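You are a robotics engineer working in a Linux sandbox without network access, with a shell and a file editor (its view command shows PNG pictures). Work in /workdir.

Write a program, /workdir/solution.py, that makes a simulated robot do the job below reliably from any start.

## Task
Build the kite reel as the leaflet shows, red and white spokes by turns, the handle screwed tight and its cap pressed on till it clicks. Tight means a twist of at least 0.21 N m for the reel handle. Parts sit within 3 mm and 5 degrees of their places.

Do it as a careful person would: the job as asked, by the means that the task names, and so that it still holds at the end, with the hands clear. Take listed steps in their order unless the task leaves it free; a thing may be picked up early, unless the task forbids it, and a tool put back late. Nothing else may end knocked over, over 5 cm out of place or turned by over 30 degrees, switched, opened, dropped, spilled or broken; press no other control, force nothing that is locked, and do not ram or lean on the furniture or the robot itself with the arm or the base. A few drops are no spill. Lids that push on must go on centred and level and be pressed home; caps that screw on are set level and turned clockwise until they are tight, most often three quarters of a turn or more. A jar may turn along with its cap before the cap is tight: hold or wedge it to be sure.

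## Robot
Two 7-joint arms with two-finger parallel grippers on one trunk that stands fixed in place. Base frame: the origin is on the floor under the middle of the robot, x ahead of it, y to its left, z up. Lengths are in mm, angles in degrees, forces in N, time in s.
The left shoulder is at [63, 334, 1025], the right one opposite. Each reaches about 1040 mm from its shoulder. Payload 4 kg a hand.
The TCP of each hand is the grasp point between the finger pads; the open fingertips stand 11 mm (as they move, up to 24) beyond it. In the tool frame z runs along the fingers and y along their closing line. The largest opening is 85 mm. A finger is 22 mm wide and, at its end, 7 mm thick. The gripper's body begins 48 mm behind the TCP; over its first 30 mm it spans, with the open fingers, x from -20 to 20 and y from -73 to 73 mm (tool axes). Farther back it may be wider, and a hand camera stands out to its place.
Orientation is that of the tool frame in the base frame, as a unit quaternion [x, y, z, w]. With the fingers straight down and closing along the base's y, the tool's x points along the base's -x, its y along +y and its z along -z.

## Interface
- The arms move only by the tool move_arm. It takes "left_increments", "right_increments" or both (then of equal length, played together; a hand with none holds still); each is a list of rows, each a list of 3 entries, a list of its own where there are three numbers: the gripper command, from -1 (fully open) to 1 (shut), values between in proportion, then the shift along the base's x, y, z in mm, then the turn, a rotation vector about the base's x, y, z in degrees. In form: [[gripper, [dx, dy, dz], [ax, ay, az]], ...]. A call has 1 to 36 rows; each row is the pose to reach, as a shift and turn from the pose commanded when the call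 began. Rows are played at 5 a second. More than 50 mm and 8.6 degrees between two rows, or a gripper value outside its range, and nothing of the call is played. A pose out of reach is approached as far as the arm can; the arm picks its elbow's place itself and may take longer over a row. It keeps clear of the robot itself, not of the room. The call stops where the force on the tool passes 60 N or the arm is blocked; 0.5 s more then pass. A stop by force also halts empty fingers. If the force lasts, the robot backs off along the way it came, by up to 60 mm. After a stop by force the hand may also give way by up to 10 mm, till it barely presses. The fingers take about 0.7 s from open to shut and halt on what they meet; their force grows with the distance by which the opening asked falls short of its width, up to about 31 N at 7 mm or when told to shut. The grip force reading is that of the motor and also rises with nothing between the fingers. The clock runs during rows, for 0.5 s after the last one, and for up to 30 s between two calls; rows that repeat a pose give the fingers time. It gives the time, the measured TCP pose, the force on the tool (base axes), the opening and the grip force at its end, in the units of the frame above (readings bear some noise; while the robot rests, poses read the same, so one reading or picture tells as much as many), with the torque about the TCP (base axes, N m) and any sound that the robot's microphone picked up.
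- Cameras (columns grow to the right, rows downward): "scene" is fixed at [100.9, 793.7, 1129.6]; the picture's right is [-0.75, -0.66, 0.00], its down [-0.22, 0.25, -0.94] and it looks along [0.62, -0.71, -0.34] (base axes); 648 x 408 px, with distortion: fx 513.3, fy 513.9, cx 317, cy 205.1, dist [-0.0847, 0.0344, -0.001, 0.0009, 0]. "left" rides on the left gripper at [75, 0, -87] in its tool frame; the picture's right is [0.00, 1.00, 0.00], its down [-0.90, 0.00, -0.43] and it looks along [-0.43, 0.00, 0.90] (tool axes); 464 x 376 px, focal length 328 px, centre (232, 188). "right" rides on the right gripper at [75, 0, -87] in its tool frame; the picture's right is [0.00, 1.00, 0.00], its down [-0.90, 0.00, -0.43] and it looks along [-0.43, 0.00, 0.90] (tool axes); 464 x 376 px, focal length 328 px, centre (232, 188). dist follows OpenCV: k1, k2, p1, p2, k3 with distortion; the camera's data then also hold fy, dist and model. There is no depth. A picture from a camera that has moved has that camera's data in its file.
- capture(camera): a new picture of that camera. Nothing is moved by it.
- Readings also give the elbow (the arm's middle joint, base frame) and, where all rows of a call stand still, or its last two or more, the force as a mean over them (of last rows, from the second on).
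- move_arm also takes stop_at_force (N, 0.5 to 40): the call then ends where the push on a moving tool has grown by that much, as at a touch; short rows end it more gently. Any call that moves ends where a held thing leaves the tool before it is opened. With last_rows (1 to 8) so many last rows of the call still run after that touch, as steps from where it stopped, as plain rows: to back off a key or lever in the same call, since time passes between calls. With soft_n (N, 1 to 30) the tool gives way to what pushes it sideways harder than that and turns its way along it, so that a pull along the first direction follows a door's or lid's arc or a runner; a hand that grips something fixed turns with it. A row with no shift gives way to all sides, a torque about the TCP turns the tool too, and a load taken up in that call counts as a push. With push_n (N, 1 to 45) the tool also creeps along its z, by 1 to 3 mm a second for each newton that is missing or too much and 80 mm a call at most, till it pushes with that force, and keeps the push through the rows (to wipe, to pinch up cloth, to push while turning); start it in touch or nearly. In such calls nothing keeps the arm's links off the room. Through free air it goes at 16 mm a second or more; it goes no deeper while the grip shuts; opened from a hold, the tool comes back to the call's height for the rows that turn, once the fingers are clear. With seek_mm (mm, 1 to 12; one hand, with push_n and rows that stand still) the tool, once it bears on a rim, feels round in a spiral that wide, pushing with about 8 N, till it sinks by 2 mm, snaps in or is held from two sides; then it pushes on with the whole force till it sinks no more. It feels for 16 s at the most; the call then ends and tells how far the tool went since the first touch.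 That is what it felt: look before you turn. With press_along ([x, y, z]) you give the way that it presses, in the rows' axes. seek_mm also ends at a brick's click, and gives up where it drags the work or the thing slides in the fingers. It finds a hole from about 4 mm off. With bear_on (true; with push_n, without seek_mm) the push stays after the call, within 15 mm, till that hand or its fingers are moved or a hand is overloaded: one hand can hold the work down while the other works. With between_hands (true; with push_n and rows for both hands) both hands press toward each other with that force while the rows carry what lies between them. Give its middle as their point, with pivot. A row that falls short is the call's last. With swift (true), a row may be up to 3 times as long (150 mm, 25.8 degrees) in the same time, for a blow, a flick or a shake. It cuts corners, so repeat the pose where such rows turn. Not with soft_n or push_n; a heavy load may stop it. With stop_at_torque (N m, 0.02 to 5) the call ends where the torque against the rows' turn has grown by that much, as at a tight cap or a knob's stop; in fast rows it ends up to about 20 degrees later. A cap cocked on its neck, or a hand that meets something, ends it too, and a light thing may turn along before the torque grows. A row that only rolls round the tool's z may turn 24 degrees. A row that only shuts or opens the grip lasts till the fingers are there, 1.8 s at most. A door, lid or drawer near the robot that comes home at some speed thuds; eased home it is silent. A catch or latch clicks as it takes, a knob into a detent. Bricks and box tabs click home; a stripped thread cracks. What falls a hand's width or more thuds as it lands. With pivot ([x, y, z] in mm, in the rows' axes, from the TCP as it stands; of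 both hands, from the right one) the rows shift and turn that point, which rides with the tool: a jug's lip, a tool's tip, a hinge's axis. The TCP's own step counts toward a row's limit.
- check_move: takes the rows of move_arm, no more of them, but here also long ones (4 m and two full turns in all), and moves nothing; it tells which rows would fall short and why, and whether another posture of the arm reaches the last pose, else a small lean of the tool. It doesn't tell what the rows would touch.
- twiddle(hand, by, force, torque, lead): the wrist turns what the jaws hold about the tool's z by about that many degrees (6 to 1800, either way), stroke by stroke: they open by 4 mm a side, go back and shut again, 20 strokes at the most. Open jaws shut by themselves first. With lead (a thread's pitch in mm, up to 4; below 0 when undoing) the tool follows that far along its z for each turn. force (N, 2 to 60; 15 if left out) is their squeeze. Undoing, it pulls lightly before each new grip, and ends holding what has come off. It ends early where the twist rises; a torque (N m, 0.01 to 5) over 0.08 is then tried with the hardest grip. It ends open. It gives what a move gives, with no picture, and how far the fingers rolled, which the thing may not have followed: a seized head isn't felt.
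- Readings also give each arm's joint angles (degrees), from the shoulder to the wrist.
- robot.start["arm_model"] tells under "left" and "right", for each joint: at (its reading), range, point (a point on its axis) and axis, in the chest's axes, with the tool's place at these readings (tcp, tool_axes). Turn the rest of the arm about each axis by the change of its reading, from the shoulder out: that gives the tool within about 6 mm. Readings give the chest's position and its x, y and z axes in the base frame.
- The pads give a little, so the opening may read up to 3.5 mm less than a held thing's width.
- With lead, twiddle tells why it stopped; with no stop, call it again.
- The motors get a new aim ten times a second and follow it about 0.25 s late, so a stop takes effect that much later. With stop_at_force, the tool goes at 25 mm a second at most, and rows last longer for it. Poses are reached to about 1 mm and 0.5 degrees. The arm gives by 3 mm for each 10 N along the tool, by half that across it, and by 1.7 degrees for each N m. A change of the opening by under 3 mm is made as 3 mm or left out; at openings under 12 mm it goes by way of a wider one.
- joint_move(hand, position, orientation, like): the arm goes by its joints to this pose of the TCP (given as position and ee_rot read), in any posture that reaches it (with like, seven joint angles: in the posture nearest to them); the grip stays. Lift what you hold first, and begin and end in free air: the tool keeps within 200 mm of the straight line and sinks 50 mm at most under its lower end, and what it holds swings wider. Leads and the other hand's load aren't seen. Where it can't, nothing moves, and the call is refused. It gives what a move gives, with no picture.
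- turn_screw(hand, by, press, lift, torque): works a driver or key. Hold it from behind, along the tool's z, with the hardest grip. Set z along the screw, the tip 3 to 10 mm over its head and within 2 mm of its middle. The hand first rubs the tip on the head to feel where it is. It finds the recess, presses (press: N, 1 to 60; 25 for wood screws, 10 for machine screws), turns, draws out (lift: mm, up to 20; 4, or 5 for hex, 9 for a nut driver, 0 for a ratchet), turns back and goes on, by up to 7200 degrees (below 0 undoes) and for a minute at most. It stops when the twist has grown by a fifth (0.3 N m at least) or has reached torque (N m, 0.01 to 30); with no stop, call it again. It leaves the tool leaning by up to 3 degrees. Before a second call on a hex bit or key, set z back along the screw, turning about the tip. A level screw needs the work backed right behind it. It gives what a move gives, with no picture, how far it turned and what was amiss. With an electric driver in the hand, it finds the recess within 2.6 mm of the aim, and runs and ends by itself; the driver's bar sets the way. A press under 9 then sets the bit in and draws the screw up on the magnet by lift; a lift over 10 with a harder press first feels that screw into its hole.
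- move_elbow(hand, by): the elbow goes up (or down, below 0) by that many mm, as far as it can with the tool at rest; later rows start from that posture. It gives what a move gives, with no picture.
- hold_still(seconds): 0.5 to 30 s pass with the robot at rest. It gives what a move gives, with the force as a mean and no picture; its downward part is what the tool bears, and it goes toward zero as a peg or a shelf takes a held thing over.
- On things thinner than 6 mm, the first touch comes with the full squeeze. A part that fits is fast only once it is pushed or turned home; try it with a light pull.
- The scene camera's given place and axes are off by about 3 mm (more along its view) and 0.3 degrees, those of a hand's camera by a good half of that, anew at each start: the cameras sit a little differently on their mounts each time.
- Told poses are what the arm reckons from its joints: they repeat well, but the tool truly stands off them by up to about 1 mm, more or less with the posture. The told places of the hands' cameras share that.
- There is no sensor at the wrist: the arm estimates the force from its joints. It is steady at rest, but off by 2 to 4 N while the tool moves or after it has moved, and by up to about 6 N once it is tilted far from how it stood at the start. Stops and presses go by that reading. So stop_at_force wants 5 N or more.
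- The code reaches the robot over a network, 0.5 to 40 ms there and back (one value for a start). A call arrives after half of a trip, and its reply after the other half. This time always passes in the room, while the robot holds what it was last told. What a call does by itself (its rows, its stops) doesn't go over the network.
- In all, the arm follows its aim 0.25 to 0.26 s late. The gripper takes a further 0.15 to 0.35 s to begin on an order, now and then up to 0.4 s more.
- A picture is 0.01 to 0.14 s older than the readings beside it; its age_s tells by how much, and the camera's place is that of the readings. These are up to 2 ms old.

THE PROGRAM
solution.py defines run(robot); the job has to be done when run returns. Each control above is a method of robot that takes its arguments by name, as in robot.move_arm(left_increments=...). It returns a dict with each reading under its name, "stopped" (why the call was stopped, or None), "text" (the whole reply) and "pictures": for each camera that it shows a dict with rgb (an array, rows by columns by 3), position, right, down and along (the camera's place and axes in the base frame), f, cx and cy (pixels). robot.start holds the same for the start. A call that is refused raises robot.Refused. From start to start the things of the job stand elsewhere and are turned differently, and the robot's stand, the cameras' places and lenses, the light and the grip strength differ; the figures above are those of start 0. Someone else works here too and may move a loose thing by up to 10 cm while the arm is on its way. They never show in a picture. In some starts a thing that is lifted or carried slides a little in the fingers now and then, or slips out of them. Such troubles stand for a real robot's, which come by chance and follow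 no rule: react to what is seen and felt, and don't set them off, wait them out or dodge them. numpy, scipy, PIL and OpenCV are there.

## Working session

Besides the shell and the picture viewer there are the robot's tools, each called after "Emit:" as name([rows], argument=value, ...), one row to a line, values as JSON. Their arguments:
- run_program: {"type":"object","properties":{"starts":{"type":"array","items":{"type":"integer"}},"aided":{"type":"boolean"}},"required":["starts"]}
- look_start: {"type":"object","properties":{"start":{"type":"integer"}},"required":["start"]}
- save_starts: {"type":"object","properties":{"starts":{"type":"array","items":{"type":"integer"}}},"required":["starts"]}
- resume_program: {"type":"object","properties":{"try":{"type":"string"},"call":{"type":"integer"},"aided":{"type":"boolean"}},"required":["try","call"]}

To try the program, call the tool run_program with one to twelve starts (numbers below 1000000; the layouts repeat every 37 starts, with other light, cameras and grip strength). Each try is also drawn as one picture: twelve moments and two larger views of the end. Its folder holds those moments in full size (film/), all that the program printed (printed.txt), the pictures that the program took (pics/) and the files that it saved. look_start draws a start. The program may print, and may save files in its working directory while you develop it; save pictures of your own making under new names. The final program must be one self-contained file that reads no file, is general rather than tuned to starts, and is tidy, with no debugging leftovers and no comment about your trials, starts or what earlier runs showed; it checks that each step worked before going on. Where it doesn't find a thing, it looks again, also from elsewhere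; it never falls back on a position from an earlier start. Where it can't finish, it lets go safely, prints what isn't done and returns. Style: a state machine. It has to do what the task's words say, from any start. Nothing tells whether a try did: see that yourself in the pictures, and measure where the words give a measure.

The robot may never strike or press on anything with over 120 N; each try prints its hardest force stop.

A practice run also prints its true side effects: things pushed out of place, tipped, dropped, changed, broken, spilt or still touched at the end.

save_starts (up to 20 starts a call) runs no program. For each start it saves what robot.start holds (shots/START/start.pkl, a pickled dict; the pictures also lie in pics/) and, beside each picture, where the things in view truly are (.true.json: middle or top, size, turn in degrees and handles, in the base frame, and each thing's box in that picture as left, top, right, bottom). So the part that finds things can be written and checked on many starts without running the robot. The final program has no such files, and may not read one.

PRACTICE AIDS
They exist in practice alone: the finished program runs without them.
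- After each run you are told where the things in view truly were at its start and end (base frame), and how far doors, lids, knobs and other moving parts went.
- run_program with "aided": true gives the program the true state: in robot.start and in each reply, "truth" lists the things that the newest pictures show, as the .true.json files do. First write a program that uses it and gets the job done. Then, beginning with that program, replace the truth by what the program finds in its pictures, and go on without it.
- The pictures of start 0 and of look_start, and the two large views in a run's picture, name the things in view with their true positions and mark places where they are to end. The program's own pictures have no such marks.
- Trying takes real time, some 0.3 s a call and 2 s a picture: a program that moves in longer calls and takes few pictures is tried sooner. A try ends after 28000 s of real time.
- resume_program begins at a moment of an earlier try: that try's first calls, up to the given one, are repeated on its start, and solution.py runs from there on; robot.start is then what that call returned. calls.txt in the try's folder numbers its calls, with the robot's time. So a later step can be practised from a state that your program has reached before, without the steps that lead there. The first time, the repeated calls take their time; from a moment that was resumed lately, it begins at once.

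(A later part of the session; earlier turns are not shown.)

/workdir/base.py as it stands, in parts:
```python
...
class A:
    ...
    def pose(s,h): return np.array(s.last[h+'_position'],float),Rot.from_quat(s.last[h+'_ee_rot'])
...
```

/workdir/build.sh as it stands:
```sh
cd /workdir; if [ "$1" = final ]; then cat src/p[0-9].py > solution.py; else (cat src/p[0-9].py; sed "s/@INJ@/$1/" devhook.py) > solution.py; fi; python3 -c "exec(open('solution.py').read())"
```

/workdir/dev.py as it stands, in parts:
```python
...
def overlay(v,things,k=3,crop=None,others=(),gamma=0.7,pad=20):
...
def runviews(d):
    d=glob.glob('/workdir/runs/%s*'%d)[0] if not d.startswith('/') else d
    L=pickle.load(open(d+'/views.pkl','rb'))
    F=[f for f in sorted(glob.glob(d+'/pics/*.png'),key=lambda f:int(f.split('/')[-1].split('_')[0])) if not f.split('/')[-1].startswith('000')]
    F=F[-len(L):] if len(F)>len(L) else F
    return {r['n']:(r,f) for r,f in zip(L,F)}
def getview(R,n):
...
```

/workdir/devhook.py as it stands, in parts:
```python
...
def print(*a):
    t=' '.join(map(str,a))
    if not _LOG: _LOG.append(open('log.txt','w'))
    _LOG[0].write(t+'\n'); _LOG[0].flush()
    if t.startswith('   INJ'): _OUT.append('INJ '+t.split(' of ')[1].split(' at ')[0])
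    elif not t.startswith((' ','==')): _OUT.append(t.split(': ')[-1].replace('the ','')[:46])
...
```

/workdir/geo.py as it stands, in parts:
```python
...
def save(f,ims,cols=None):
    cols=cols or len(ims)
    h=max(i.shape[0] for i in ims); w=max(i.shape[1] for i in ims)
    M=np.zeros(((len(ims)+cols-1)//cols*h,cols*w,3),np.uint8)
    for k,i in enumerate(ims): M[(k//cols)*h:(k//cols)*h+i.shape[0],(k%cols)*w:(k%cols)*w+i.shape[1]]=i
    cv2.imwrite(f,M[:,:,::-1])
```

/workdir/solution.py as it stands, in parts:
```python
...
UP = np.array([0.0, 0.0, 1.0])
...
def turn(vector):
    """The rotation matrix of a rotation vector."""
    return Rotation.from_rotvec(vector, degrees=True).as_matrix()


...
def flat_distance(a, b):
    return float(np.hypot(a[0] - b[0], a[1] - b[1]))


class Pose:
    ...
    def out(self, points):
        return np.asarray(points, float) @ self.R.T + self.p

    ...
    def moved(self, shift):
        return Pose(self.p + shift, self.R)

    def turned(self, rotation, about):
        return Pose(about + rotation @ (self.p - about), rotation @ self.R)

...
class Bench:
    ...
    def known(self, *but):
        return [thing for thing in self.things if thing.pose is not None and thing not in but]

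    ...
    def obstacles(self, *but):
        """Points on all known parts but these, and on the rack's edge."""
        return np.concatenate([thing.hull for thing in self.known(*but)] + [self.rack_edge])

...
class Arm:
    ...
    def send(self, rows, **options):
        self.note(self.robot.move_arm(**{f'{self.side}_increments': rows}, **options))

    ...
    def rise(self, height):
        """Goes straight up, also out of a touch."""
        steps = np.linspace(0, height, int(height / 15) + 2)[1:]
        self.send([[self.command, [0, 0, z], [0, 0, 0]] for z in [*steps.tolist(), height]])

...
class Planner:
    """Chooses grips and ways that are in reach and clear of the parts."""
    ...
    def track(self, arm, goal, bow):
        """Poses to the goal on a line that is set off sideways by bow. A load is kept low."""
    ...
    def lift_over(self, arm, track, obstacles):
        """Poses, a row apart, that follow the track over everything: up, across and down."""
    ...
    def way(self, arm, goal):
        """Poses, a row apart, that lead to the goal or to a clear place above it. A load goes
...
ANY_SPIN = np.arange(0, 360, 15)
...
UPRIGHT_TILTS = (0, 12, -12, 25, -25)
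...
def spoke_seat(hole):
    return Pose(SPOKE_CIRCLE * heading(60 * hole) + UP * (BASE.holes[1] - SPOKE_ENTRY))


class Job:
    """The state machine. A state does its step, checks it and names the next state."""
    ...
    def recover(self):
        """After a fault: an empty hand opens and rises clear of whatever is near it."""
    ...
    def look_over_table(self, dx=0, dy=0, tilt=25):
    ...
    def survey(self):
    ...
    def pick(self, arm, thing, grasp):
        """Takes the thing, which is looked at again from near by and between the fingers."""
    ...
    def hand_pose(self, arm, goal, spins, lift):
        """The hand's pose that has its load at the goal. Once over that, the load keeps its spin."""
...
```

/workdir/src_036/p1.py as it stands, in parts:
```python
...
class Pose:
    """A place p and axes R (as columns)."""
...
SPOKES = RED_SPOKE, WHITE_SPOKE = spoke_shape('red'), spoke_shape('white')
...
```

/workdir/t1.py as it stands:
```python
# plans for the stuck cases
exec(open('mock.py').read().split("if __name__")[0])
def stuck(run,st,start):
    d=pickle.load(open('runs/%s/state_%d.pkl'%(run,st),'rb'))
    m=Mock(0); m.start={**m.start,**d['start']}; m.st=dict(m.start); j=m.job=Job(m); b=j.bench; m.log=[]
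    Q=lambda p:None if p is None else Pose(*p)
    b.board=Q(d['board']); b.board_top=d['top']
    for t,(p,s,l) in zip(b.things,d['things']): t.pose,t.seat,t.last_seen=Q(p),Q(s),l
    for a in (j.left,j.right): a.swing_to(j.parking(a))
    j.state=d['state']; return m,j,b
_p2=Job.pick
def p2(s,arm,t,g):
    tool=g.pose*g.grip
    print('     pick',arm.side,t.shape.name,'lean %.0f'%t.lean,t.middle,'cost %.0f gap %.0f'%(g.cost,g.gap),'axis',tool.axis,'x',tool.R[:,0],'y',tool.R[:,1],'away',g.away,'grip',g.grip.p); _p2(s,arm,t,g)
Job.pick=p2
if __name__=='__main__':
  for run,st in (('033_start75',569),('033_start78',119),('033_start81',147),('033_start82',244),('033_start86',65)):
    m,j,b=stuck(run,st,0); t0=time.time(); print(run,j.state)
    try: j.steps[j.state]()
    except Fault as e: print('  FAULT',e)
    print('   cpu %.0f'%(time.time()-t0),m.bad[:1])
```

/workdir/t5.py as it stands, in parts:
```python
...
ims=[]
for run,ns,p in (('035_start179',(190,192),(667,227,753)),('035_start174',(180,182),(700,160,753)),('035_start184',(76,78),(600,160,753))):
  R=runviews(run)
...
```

View /workdir/runs/036_start211/film.png

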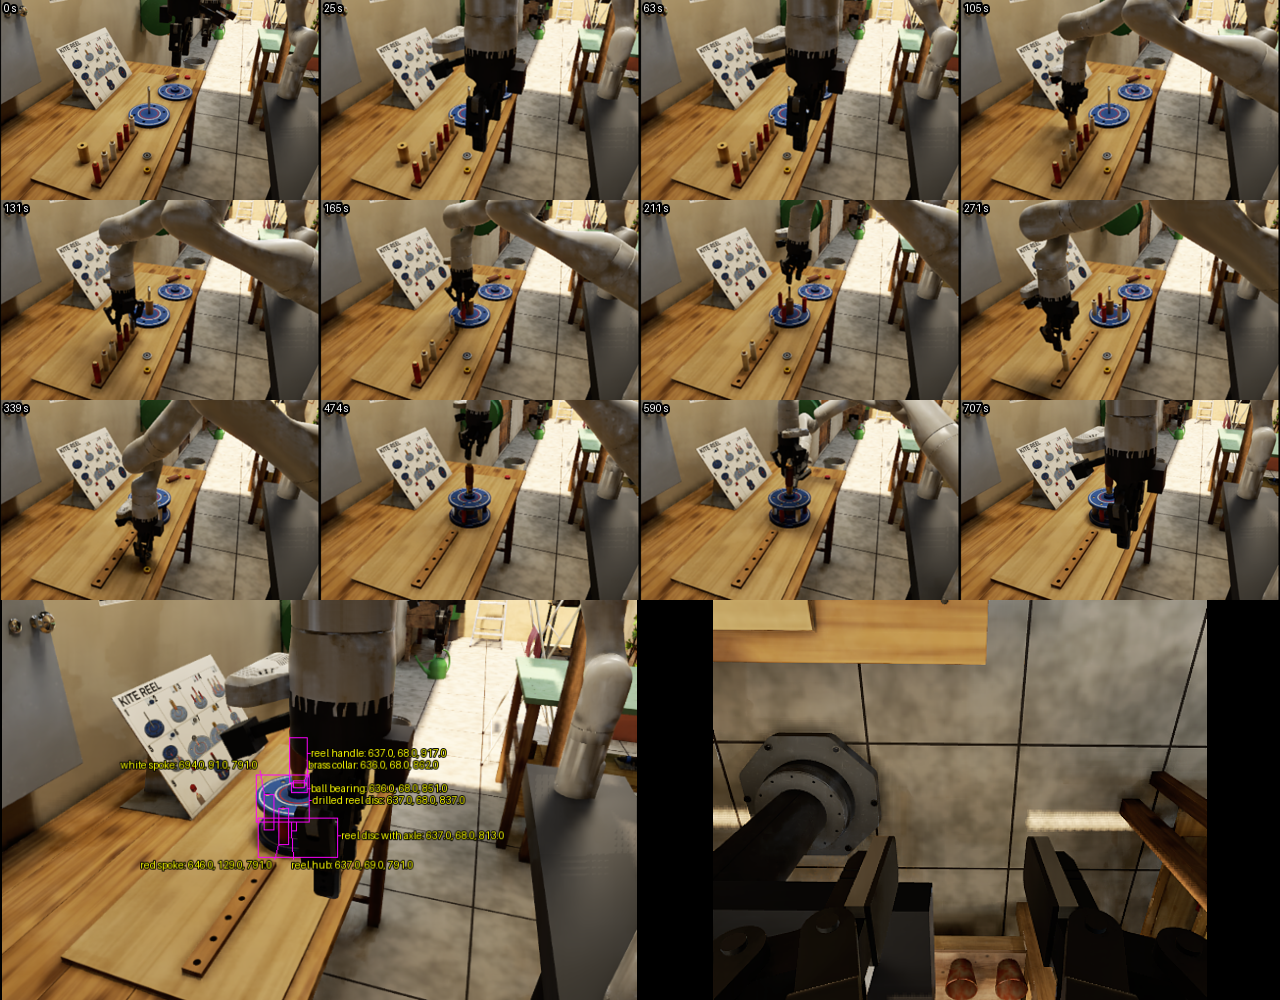

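```bash
cd /workdir; grep -B8 -A8 "not where" runs/036_start200/log.txt | cut -c1-170; echo ------; grep -B10 -A10 "not where" runs/036_start202/log.txt | cut -c1-170; echo -----; grep -B4 -A22 "slipped" runs/036_start207/log.txt | cut -c1-170
```

```text
   #196 pick left drilled disc at [618.7   5.1 780.8] tilt 0 J7 -22 gap 43.2 hold [ 0.2  0.  36.3] [619.    5.  757.2]
   #198 measure_hold judge 0.60 -> 0.75 turn 0.2 hold [-0.3  0.1 36.8] [683.1 227.2 905.2]
   #204 insert depth 0.3 F [-2.2 -0.3  0.4]
   #207 follow_reel True 0.92 [683.6 226.7 744. ] 24.7 [683.6 226.7 812.5]
   #207 seat_miss drilled disc 0.93 0.0
== ball bearing #207 t=344 real=697
   #211 follow ball bearing 0.00 [592.5 447.4 748.5]
   #211 spot ball bearing [582.7 376.4 748.5]
ball bearing: the ball bearing was not where it had been seen
== ball bearing #212 t=353 real=712
   #218 pick left ball bearing at [582.1 375.7 769.4] tilt 0 J7 -26 gap 29.2 hold [-0.5  0.  25.4] [581.7 375.8 748.5]
   #220 measure_hold judge 0.56 -> 0.56 turn 0.0 hold [-0.5  0.  25.4] [683.9 226.7 896.8]
   #220 follow_reel True 0.88 [683.8 227.  744.1] 24.8 [683.8 227.  812.6]
   #228 insert depth 1.0 F [-2.2 -0.8  3.8]
   #231 follow_reel True 0.92 [684.4 227.  744. ] 24.8 [684.4 227.  812.5]
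   #231 seat_miss ball bearing 0.81 2.0
== brass collar #231 t=381 real=780
------
   #357 grip_handle J7 -130 grip 36.5
   #358 twist (41, 6.0, 0.29) True J7 -120 T -0.16
   #359 twist (35, 6.0, 0.48) True J7 -116 T -0.06
   #361 follow_reel True 0.82 [624.7 113.8 743.6] -65.9 [624.7 113.8 812.1]
   #361 seat_miss handle 0.23 -0.4
   #361 handle_height -0.4 0.2 free 0.12 []
== cap set on #366 t=629 real=1384
   #374 study cap [ 607.9 -287.9  752.5]
   #377 follow cap 0.01 [ 607.9 -287.9  752.5]
   #377 spot cap [ 655.6 -231.3  752.5]
cap set on: the cap was not where it had been seen
== cap set on #378 t=652 real=1424
   #378 study cap [ 655.6 -231.3  752.5]
   #387 pick left cap at [ 651.4 -230.3  770.5] tilt 25 J7 16 gap 31.5 hold [-5.6  0.  25.5] [ 655.5 -234.4  753.5]
   #389 measure_hold judge 0.90 -> 0.90 turn 0.0 hold [-5.6  0.  25.5] [625.5 113.5 986.9]
   #389 follow_reel True 0.70 [625.8 113.4 744.5] -66.0 [625.8 113.4 813. ]
   #396 insert depth -0.1 F [-0.5 -1.7  2.3]
   #399 follow_reel True 0.84 [625.4 113.6 743.9] -65.8 [625.4 113.6 812.4]
   #399 seat_miss cap 0.91 -0.9
== cap pressed home #399 t=692 real=1526
      #407 ['heard: snap']
-----
== hub #59 t=118 real=242
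   #64 study hub [581.7  64.2 776.6]
   #71 pick left hub at [582.4  64.3 814.2] tilt 0 J7 -28 gap 29.6 hold [-0.  0. 70.] [582.5  64.2 776.9]
      #72 stopped in row 4 (left hand): the held thing left the tool; the commanded pose is now the measured one
hub: the hub slipped out of the left hand
== hub #73 t=136 real=275
   #78 spot hub [578.   58.8 776.6]
   #78 study hub [578.   58.8 776.6]
   #85 pick left hub at [578.8  58.7 814.4] tilt 0 J7 -26 gap 29.6 hold [ 0.3 -0.  70.3] [578.9  58.5 776.8]
   #87 measure_hold judge 0.65 -> 0.65 turn 0.0 hold [ 0.3 -0.  70.3] [661.1 142.5 925.3]
   #87 follow_reel True 1.01 [660.1 142.3 744. ] 27.5 [660.1 142.3 812.5]
   #95 insert depth 8.6 F [ 2.3 -2.7 -0.3]
   #98 follow_reel True 0.88 [659.6 142.4 744.2] 27.7 [659.6 142.4 812.7]
   #98 seat_miss hub 0.93 2.8
== red spoke 1 #98 t=174 real=361
   #105 pick left red spoke at [655.  301.9 821.3] tilt 0 J7 13 gap 17.2 hold [-0.8 -0.  77.9] [654.8 302.2 785.7]
   #107 measure_hold judge 0.42 -> 0.42 turn 0.0 hold [-0.8 -0.  77.9] [714.2 171.1 813.1]
   #107 follow_reel True 0.68 [659.  142.4 743.9] 28.7 [659.  142.4 812.4]
   #115 insert depth -0.7 F [-0.5  0.6  3. ]
   #118 follow_reel True 0.88 [658.6 143.1 744. ] 28.0 [658.6 143.1 812.5]
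   #118 seat_miss red spoke 0.86 0.1
== red spoke 2 #118 t=203 real=426
   #126 pick left red spoke at [654.9 351.9 820.6] tilt 0 J7 -64 gap 17.2 hold [ 0.4 -0.  77.3] [655.  351.9 785.6]
   #129 measure_hold judge 0.23 -> 0.36 turn 0.2 hold [ 0.6 -0.  80. ] [606.  175.5 810.8]
   #129 follow_reel True 0.80 [659.  143.4 743.4] 29.1 [659.  143.4 811.9]
   #135 insert depth -1.0 F [0.9 0.8 0.3]
   #138 follow_reel True 0.85 [658.7 142.6 743.9] 28.5 [658.7 142.6 812.4]
```

```bash
cd /workdir && for f in runs/032_start67/printed.txt runs/033_start{104,109,86,87,90}/printed.txt runs/034_start109/log.txt runs/035_start{153,184}/log.txt runs/036_start207/log.txt; do echo "=== $f"; grep -B2 -A5 "stopped in row.*left the tool" $f | cut -c1-150 | grep -E "pick|stopped in|spot|study|INJ" ; done
```

```text
=== runs/032_start67/printed.txt
   #162 pick left white spoke at [653.  398.7 820.7] tilt 0 J7 -61 gap 17.1 hold [-0.4  0.  77.1] err[-0.6 -0.7 -1.2] lean 0.3/0
      #164 stopped in row 6 (left hand): the held thing left the tool; the commanded pose is now the measured one
   #170 spot white spoke err[-0.9 -1.2 -0.1] lean 90.0/90
   #175 study white spoke err[-1.3 -1.1 -0.1] lean 90.0/90
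   #182 pick left white spoke at [571.9 425.2 768.5] tilt 0 J7 -65 gap 17.7 hold [-63.4  -0.   15.8] err[-1.8 -1.2 -0.1] lean 90.0/90
=== runs/033_start104/printed.txt
   #276 spot brass collar err[-0.9 -1.1  0. ] lean 0.0/0
   #283 pick left brass collar at [551.5 349.2 769.4] tilt 0 J7 -28 gap 20.3 hold [ 0.4  0.  25.1] err[-1.1  0.2  0.3] lean 0.1/0
      #284 stopped in row 5 (left hand): the held thing left the tool; the commanded pose is now the measured one
   #290 spot brass collar err[-0.1 -0.3  0. ] lean 0.0/0
   #297 pick left brass collar at [559.2 323.3 769.8] tilt 0 J7 -24 gap 20.3 hold [ 0.3  0.  25.5] err[-0.5 -0.7  0.3] lean 0.0/0
=== runs/033_start109/printed.txt
   #82 pick left red spoke at [652.9 302.6 820.3] tilt 0 J7 9 gap 17.3 hold [ 0.7 -0.  77.1] err[ 0.4 -0.9 -1.5] lean 0.1/0
      #83 stopped in row 6 (left hand): the held thing left the tool; the commanded pose is now the measured one
   #89 spot red spoke lost
   #107 spot red spoke lost
   #125 spot red spoke lost
=== runs/033_start86/printed.txt
   #43 study hub err[ 0.7 -0.1  0.7] lean 0.0/0
   #52 pick left hub at [721.1 422.1 814.6] tilt 0 J7 -24 gap 31.6 hold [ 0.6 -0.  69.7] err[0.8 0.4 1.5] lean 0.1/0
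      #53 stopped in row 9 (left hand): the held thing left the tool; the commanded pose is now the measured one
   #59 spot hub err[ 0.4 -0.   0.6] lean 90.0/90
   #64 study hub err[-0.2  0.1  0.6] lean 90.0/90
=== runs/033_start87/printed.txt
   #113 pick left red spoke at [651.8 343.3 821. ] tilt 0 J7 -61 gap 17.2 hold [-0.6 -0.  77.9] err[ 1.4 -0.1 -1.7] lean 0.1/1
      #115 stopped in row 12 (left hand): the held thing left the tool; the commanded pose is now the measured one
   #121 spot red spoke lost
   #139 spot red spoke err[ -2.   18.8 -17.8] lean 97.2/72
   #144 spot red spoke err[ 1.1 -1.5 -0.2] lean 108.4/72
=== runs/033_start90/printed.txt
   #178 pick left red spoke at [652.4 544.4 820. ] tilt 0 J7 -39 gap 17.1 hold [-0.6  0.  76.9] err[-1.  -0.9 -1.7] lean 0.1/1
      #181 stopped in row 9 (left hand): the held thing left the tool; the commanded pose is now the measured one
   #187 spot red spoke lost
   #205 spot red spoke lost
=== runs/034_start109/log.txt
=== runs/035_start153/log.txt
   #43 study hub err[ 0.7 -0.8  0.6] lean 0.0/0
   #51 pick left hub at [727.  386.1 814.1] tilt 0 J7 -16 gap 29.5 hold [ 0.2  0.  69.6] err[-0.1  0.   1.1] lean 0.1/0
      #52 stopped in row 4 (left hand): the held thing left the tool; the commanded pose is now the measured one
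   #58 spot hub err[-0.8 -0.7  0.6] lean 90.0/90
   #63 study hub err[-0.7 -0.8  0.6] lean 90.0/90
   #71 pick left hub at [728.1 372.1 779.3] tilt 40 J7 96 gap 29.5 hold [37.4  0.  57.1] err[-0.1  0.5  0.6] lean 90.0/90
      #73 stopped in row 15 (left hand): the held thing left the tool; the commanded pose is now the measured one
   #80 spot hub err[ 0.1 -0.2  0.6] lean 90.0/90
   #85 study hub err[0.3 0.1 0.6] lean 90.0/90
   #93 pick left hub at [559.8 289.1 773.8] tilt 28 J7 -130 gap 29.5 hold [47.3 -0.  41.5] err[-0.4 -0.3  0.6] lean 90.0/90
      #483 stopped in row 3 (left hand): the held thing left the tool; the commanded pose is now the measured one
   #491 spot handle err[-0.1 -1.3  0.5] lean 0.0/0
   #496 study handle err[-0.1 -1.5  0.5] lean 0.0/0
   #506 pick left handle at [558.4 -20.3 823.2] tilt 0 J7 -4 gap 30.7 hold [ 0.2 -0.  78.7] err[-0.5 -0.5 -0. ] lean 0.3/0
=== runs/035_start184/log.txt
   #49 study hub err[1.5 0.3 0.6] lean 0.0/0
   #56 pick left hub at [532.3 280.5 814.9] tilt 0 J7 -40 gap 29.7 hold [ 0.7  0.  70.1] err[1.8 0.6 1.4] lean 0.1/1
      #57 stopped in row 7 (left hand): the held thing left the tool; the commanded pose is now the measured one
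   #63 spot hub err[0.9 0.5 0.7] lean 0.0/0
   #63 study hub err[0.9 0.5 0.7] lean 0.0/0
   #70 pick left hub at [563.4 233.8 813.9] tilt 0 J7 -26 gap 29.7 hold [ 0.1  0.  69.2] err[0.6 0.5 1.3] lean 0.3/0
=== runs/036_start207/log.txt
   #64 study hub [581.7  64.2 776.6]
   #71 pick left hub at [582.4  64.3 814.2] tilt 0 J7 -28 gap 29.6 hold [-0.  0. 70.] [582.5  64.2 776.9]
      #72 stopped in row 4 (left hand): the held thing left the tool; the commanded pose is now the measured one
   #78 spot hub [578.   58.8 776.6]
   #78 study hub [578.   58.8 776.6]
   #85 pick left hub at [578.8  58.7 814.4] tilt 0 J7 -26 gap 29.6 hold [ 0.3 -0.  70.3] [578.9  58.5 776.8]
```

```bash
cd /workdir && cat > t8.py <<'E'
exec(open('t1.py').read().split("if __name__=='__main__':\n  for run")[0])
import os
for run,sts in (('035_start179',None),):
    S=sorted(int(f.split('_')[-1][:-4]) for f in glob.glob('runs/%s/state_*.pkl'%run)); print(S)
    for st in [s for s in S if 185<s<215]:
        m,j,b=stuck(run,st,0); t0=time.time(); print(run,st,j.state,[(t.shape.name,t.pose and t.middle,t.pose and round(t.lean)) for t in b.things if t.shape in SPOKES and t.seat is None and (t.pose is None or t.lean>5)])
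        try: j.steps[j.state]()
        except Exception as e: print('  FAULT',repr(e))
        print('   cpu %.0f'%(time.time()-t0),m.bad[:1])
E
timeout 500 python3 t8.py; grep -A25 "INJECTED" runs/035_start179/log.txt | cut -c1-150 | tail -32
```

```text
[0, 43, 60, 109, 128, 146, 167, 178, 193, 204, 215, 226, 237]
035_start179 193 white spoke 1 [('white spoke', None, None)]
  FAULT AttributeError("'NoneType' object has no attribute 'camera'")
   cpu 0 []
035_start179 204 white spoke 1 [('white spoke', None, None)]
  FAULT AttributeError("'NoneType' object has no attribute 'camera'")
   cpu 0 []
   #128 follow_reel True 0.87 [636.2 120.6 744.3] 27.9 err[ 0.2 -0.4 -0.2] lean 0.0/0 spin -0.1
   #128 seat_miss red spoke 0.82 -0.2
== red spoke 2 #128 t=222 real=495
   #136 pick left red spoke at [659.7 352.3 821. ] tilt 0 J7 -51 gap 17.3 hold [-0.2  0.  77.8] err[ 0.6  0.1 -1.5] lean 0.1/0
   #139 measure_hold judge 0.27 -> 0.27 turn 0.0 hold [-0.2  0.  77.8] err[ 0.8  0.1 -0.9] lean 0.1/0
--
   INJECTED drop of white spoke at [637.4, 179.2, 855.5] row 7
      #176 the held thing left the tool
white spoke 1: the white spoke slipped out of the left hand
== white spoke 1 #178 t=298 real=640
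   #180 follow_reel True 0.81 [634.7 118.8 744.2] -91.6 err[-0.3 -1.2 -0.3] lean 0.0/0 spin 0.4
   #180 seat_miss white spoke 0.00 inf
   #182 follow_reel True 0.92 [634.6 119.1 744.4] -91.6 err[-0.4 -0.9 -0.1] lean 0.0/0 spin 0.4
   #182 seat_miss white spoke 0.02 inf
   #187 spot white spoke err[-1.  -1.1 -0.1] lean 90.0/90
   #192 study white spoke err[-0.5 -1.5 -0.1] lean 90.0/90
white spoke 1: no way to take the white spoke
== white spoke 1 #193 t=327 real=695
   #198 spot white spoke err[-0.6 -1.4 -0.1] lean 90.0/90
   #203 study white spoke err[-0.6 -1.6 -0.1] lean 90.0/90
white spoke 1: no way to take the white spoke
== white spoke 1 #204 t=347 real=730
   #209 spot white spoke err[-0.6 -1.6 -0.1] lean 90.0/90
   #214 study white spoke err[-0.5 -1.4 -0.1] lean 90.0/90
white spoke 1: no way to take the white spoke
== white spoke 1 #215 t=368 real=769
   #220 spot white spoke err[-0.7 -1.7 -0.1] lean 90.0/90
   #225 study white spoke err[-0.8 -1.6 -0.1] lean 90.0/90
white spoke 1: no way to take the white spoke
== white spoke 1 #226 t=388 real=805
   #231 spot white spoke err[-0.4 -1.4 -0.1] lean 90.0/90
   #236 study white spoke err[-0.8 -1.6 -0.1] lean 90.0/90
```

```bash
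cd /workdir && cat > t8.py <<'E'
exec(open('t1.py').read().split("if __name__=='__main__':\n  for run")[0])
m,j,b=stuck('035_start179',193,0)
R=runviews('035_start179'); r=R[192][0]
for t,q in zip(b.things,r['things']):
    if t.pose is None and q is not None: t.pose=Pose(*q); print(t.shape.name,t.middle,t.pose.axis,b.base.pose.p,b.board.p)
t0=time.time()
try: j.steps[j.state]()
except Fault as e: print('  FAULT',repr(e))
print('   cpu %.0f'%(time.time()-t0),m.bad[:1])
v,b=getview(R,192); save('v/a.png',[overlay(v,[],k=2)],1)
E
timeout 500 python3 t8.py
```

```text
white spoke [666.02 225.87 752.9 ] [0.9  0.44 0.  ] [634.59 119.07 744.42] [687.59 119.48 744.22]
     pick left white spoke lean 90 [666.02 225.87 752.9 ] cost 22 gap 31 axis [-0. -0. -1.] x [ 0.9   0.44 -0.  ] y [ 0.44 -0.9   0.  ] away [0. 0. 1.] grip [-15.73   0.    80.  ]
     pick left white spoke lean 90 [554.31 277.58 752.9 ] cost 18 gap 42 axis [ 0.23  0.41 -0.88] x [0.44 0.76 0.47] y [ 0.87 -0.5  -0.  ] away [0. 0. 1.] grip [18.12  0.   73.63]
     pick left white spoke lean 0 [554.31 277.58 786.25] cost -0 gap 42 axis [-0. -0. -1.] x [ 1.   -0.03  0.  ] y [-0.03 -1.    0.  ] away [0. 0. 1.] grip [ 0.  0. 77.]
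   cpu 5 []
```

```bash
cd /workdir && for d in runs/036_*; do echo "$d $(grep -E "grip_handle|twist|handle_height" $d/log.txt | sed -n '/grip_handle/,$p' | sed -E 's/.*grip_handle J7 (-?[0-9]+) grip ([0-9.]+)/| g\2/; s/.*twist \(([0-9]+), [0-9.]+, ([0-9.]+)\) (True|False) J7 (-?[0-9]+) T (-?[0-9.]+)/\1:\3@\4/; s/.*handle_height (-?[0-9.]+) (-?[0-9.]+).*/h\1 t\2/' | tr '\n' ' ')"; done; grep -h -E "heard|stays|seat_miss cap" runs/036_*/log.txt | sed -E 's/#[0-9]+//' | sort | uniq -c | sort -rn | head -50
```

```text
runs/036_start200 | g43.8 41:True@-90 35:True@-79 h-0.1 t0.6 | g43.6 41:True@-131 35:True@-128 h-0.4 t0.0 
runs/036_start201 | g42.8 41:True@-73 35:True@-60 h-0.2 t0.4 | g43.0 41:True@-127 35:True@-113 h-0.3 t0.2 
runs/036_start202 | g36.9 41:True@-73 35:True@-65 h-0.4 t0.4 | g36.5 41:True@-120 35:True@-116 h-0.4 t0.2 
runs/036_start203 | g33.6 41:False@-54 65:False@-7 h-0.2 t0.6 | g33.3 41:True@-92 35:True@-87 h-0.4 t-0.5 | g33.6 41:True@-132 35:True@-111 h-0.5 t-0.1 
runs/036_start204 | g28.6 41:True@-87 35:True@-83 h-0.3 t0.3 | g28.9 41:True@-130 35:True@-106 h-0.4 t0.1 
runs/036_start205 | g39.0 41:True@-87 35:True@-76 h-0.2 t0.3 | g38.5 41:True@-130 35:True@-128 h-0.3 t0.1 
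runs/036_start206 | g30.4 41:True@-66 35:True@-49 h-0.3 t0.5 | g31.1 41:True@-125 35:True@-121 h-0.5 t0.0 
runs/036_start207 | g28.4 41:False@-54 65:False@-7 h-0.1 t0.7 | g27.7 41:True@-104 35:True@-72 h-0.2 t-0.3 | g27.6 41:True@-122 35:True@-118 h-0.3 t-0.1 
runs/036_start208 | g26.7 41:True@-73 35:True@-60 h-0.1 t0.2 | g26.3 41:True@-117 35:True@-114 h-0.3 t0.2 
runs/036_start209 | g40.9 41:True@-86 35:True@-68 h-0.2 t0.4 | g40.4 41:True@-125 35:True@-122 h-0.3 t0.1 
runs/036_start210 | g34.5 41:False@-43 65:False@1 h0.1 t0.8 | g33.5 41:True@-80 35:True@-55 h-0.3 t-0.1 | g33.2 41:True@-126 35:True@-107 h-0.3 t0.0 
runs/036_start211 | g34.8 41:True@-91 35:True@-88 h-0.1 t0.3 | g34.5 41:True@-132 35:True@-116 h-0.3 t0.1 
     12        ['heard: snap']
      2     seat_miss cap 0.90 -0.6
      2     seat_miss cap 0.89 -0.5
      1     seat_miss cap 0.93 -0.0
      1     seat_miss cap 0.92 0.3
      1     seat_miss cap 0.92 -0.9
      1     seat_miss cap 0.92 -0.4
      1     seat_miss cap 0.91 0.9
      1     seat_miss cap 0.91 0.2
      1     seat_miss cap 0.91 -0.9
      1     seat_miss cap 0.91 -0.4
      1     seat_miss cap 0.91 -0.1
      1     seat_miss cap 0.90 0.2
      1     seat_miss cap 0.90 -0.8
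      1     seat_miss cap 0.90 -0.5
      1     seat_miss cap 0.89 0.4
      1     seat_miss cap 0.89 -0.8
      1     seat_miss cap 0.88 0.2
      1     seat_miss cap 0.88 0.1
      1     seat_miss cap 0.88 -1.3
      1     seat_miss cap 0.86 -1.6
      1     seat_miss cap 0.86 -0.3
      1     seat_miss cap 0.81 0.1
```

```bash
cd /workdir && grep -h "grip" runs/03[01]_start42/printed.txt runs/028_start3[79]/printed.txt | head -8 | cut -c1-120; cat > exphook.py <<'E'

# ======== drop experiment (development only)
import pickle as _pk
np.set_printoptions(precision=0,suppress=True,linewidth=220)
MODE=@MODE@
def run(robot):
    T={}
    class R:
        start=robot.start; Refused=robot.Refused
        def __getattr__(s,n):
            f=getattr(robot,n)
            def g(**k):
                r=f(**k)
                if n=='capture': T['last']=r.get('truth') or []; T.setdefault('all',[]).extend(T['last'])
                return r
            return g
    j=Job(R()); b=j.bench; j.survey(); arm=j.left
    rng=np.random.default_rng(int(abs(arm.pose.p.sum())*1000)); out=[]
    _track=Planner.track
    def leaned(s,arm,goal,bow):
        P=_track(s,arm,goal,bow)
        if arm.load is None or not MODE.get('lean'): return P
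        n=len(P)
        return [p.turned(turn([0,np.sign(MODE['lean'])*min(abs(MODE['lean']),7*i,7*(n-1-i)),0]),(p*arm.hold).p) for i,p in enumerate(P)]
    Planner.track=leaned
    if MODE.get('high'):
        Planner.way=lambda s,arm,goal: s.lift_over(arm,s.track(arm,goal,0),s.bench.obstacles(arm.load))
    order=[(RED_SPOKE,0),(RED_SPOKE,2),(RED_SPOKE,4),(WHITE_SPOKE,1),(WHITE_SPOKE,3),(WHITE_SPOKE,5)]
    for shape,hole in order:
        try:
            loose=[t for t in b.known() if t.shape is shape]
            t=min(loose,key=lambda t:flat_distance(t.middle,b.base.middle))
            goal=b.base.pose*spoke_seat(hole)
            plan=j.planner.plan(arm,t,UPRIGHT_TILTS,[(0.,goal)],ANY_SPIN,25); j.pick(arm,t,plan[0])
            tool=j.hand_pose(arm,goal,ANY_SPIN,14)
            poses=j.planner.way(arm,tool.moved(UP*14))[:30]
            i=int(rng.integers(2,max(3,min(len(poses)-2,12))))
            rows=arm.rows(poses); o=1-2*(arm.gap+14)/85.3
            rows=[[1.0 if n<i else o,*r[1:]] for n,r in enumerate((rows+rows[-1:]*3)[:i+4])]
            arm.load=None; t.pose=None; arm.command=o; arm.send(rows); at=poses[min(i+1,len(poses)-1)].p
            arm.rise(60); robot.hold_still(seconds=6)
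            out.append(at)
        except Exception as e:
            print('skip',repr(e)[:60]); j.recover()
    T['all']=[]; j.look_over_table(); j.look_over_table(110,-60,45)
    S={tuple(x['centre'][:2]):x for x in T['all'] if 'spoke' in x['name']}
    U=[]
    for c,x in S.items():
        if all(np.hypot(c[0]-u['centre'][0],c[1]-u['centre'][1])>4 for u in U): U.append(x)
    _pk.dump(dict(drops=out,end=U,board=b.board.p,mode=MODE),open('exp.pkl','wb'))
    print(len(out),'drops; seen',len(U))
E
cat > bexp.sh <<'E'
cd /workdir; python3 - "$1" <<'P'
import sys,glob
open('solution.py','w').write(''.join(open(f).read() for f in sorted(glob.glob('src/p[0-9].py')))+open('exphook.py').read().replace('@MODE@',sys.argv[1]))
P
python3 -c "exec(open('solution.py').read())"
E
sh bexp.sh "dict()"
```

```text
(no output)
```

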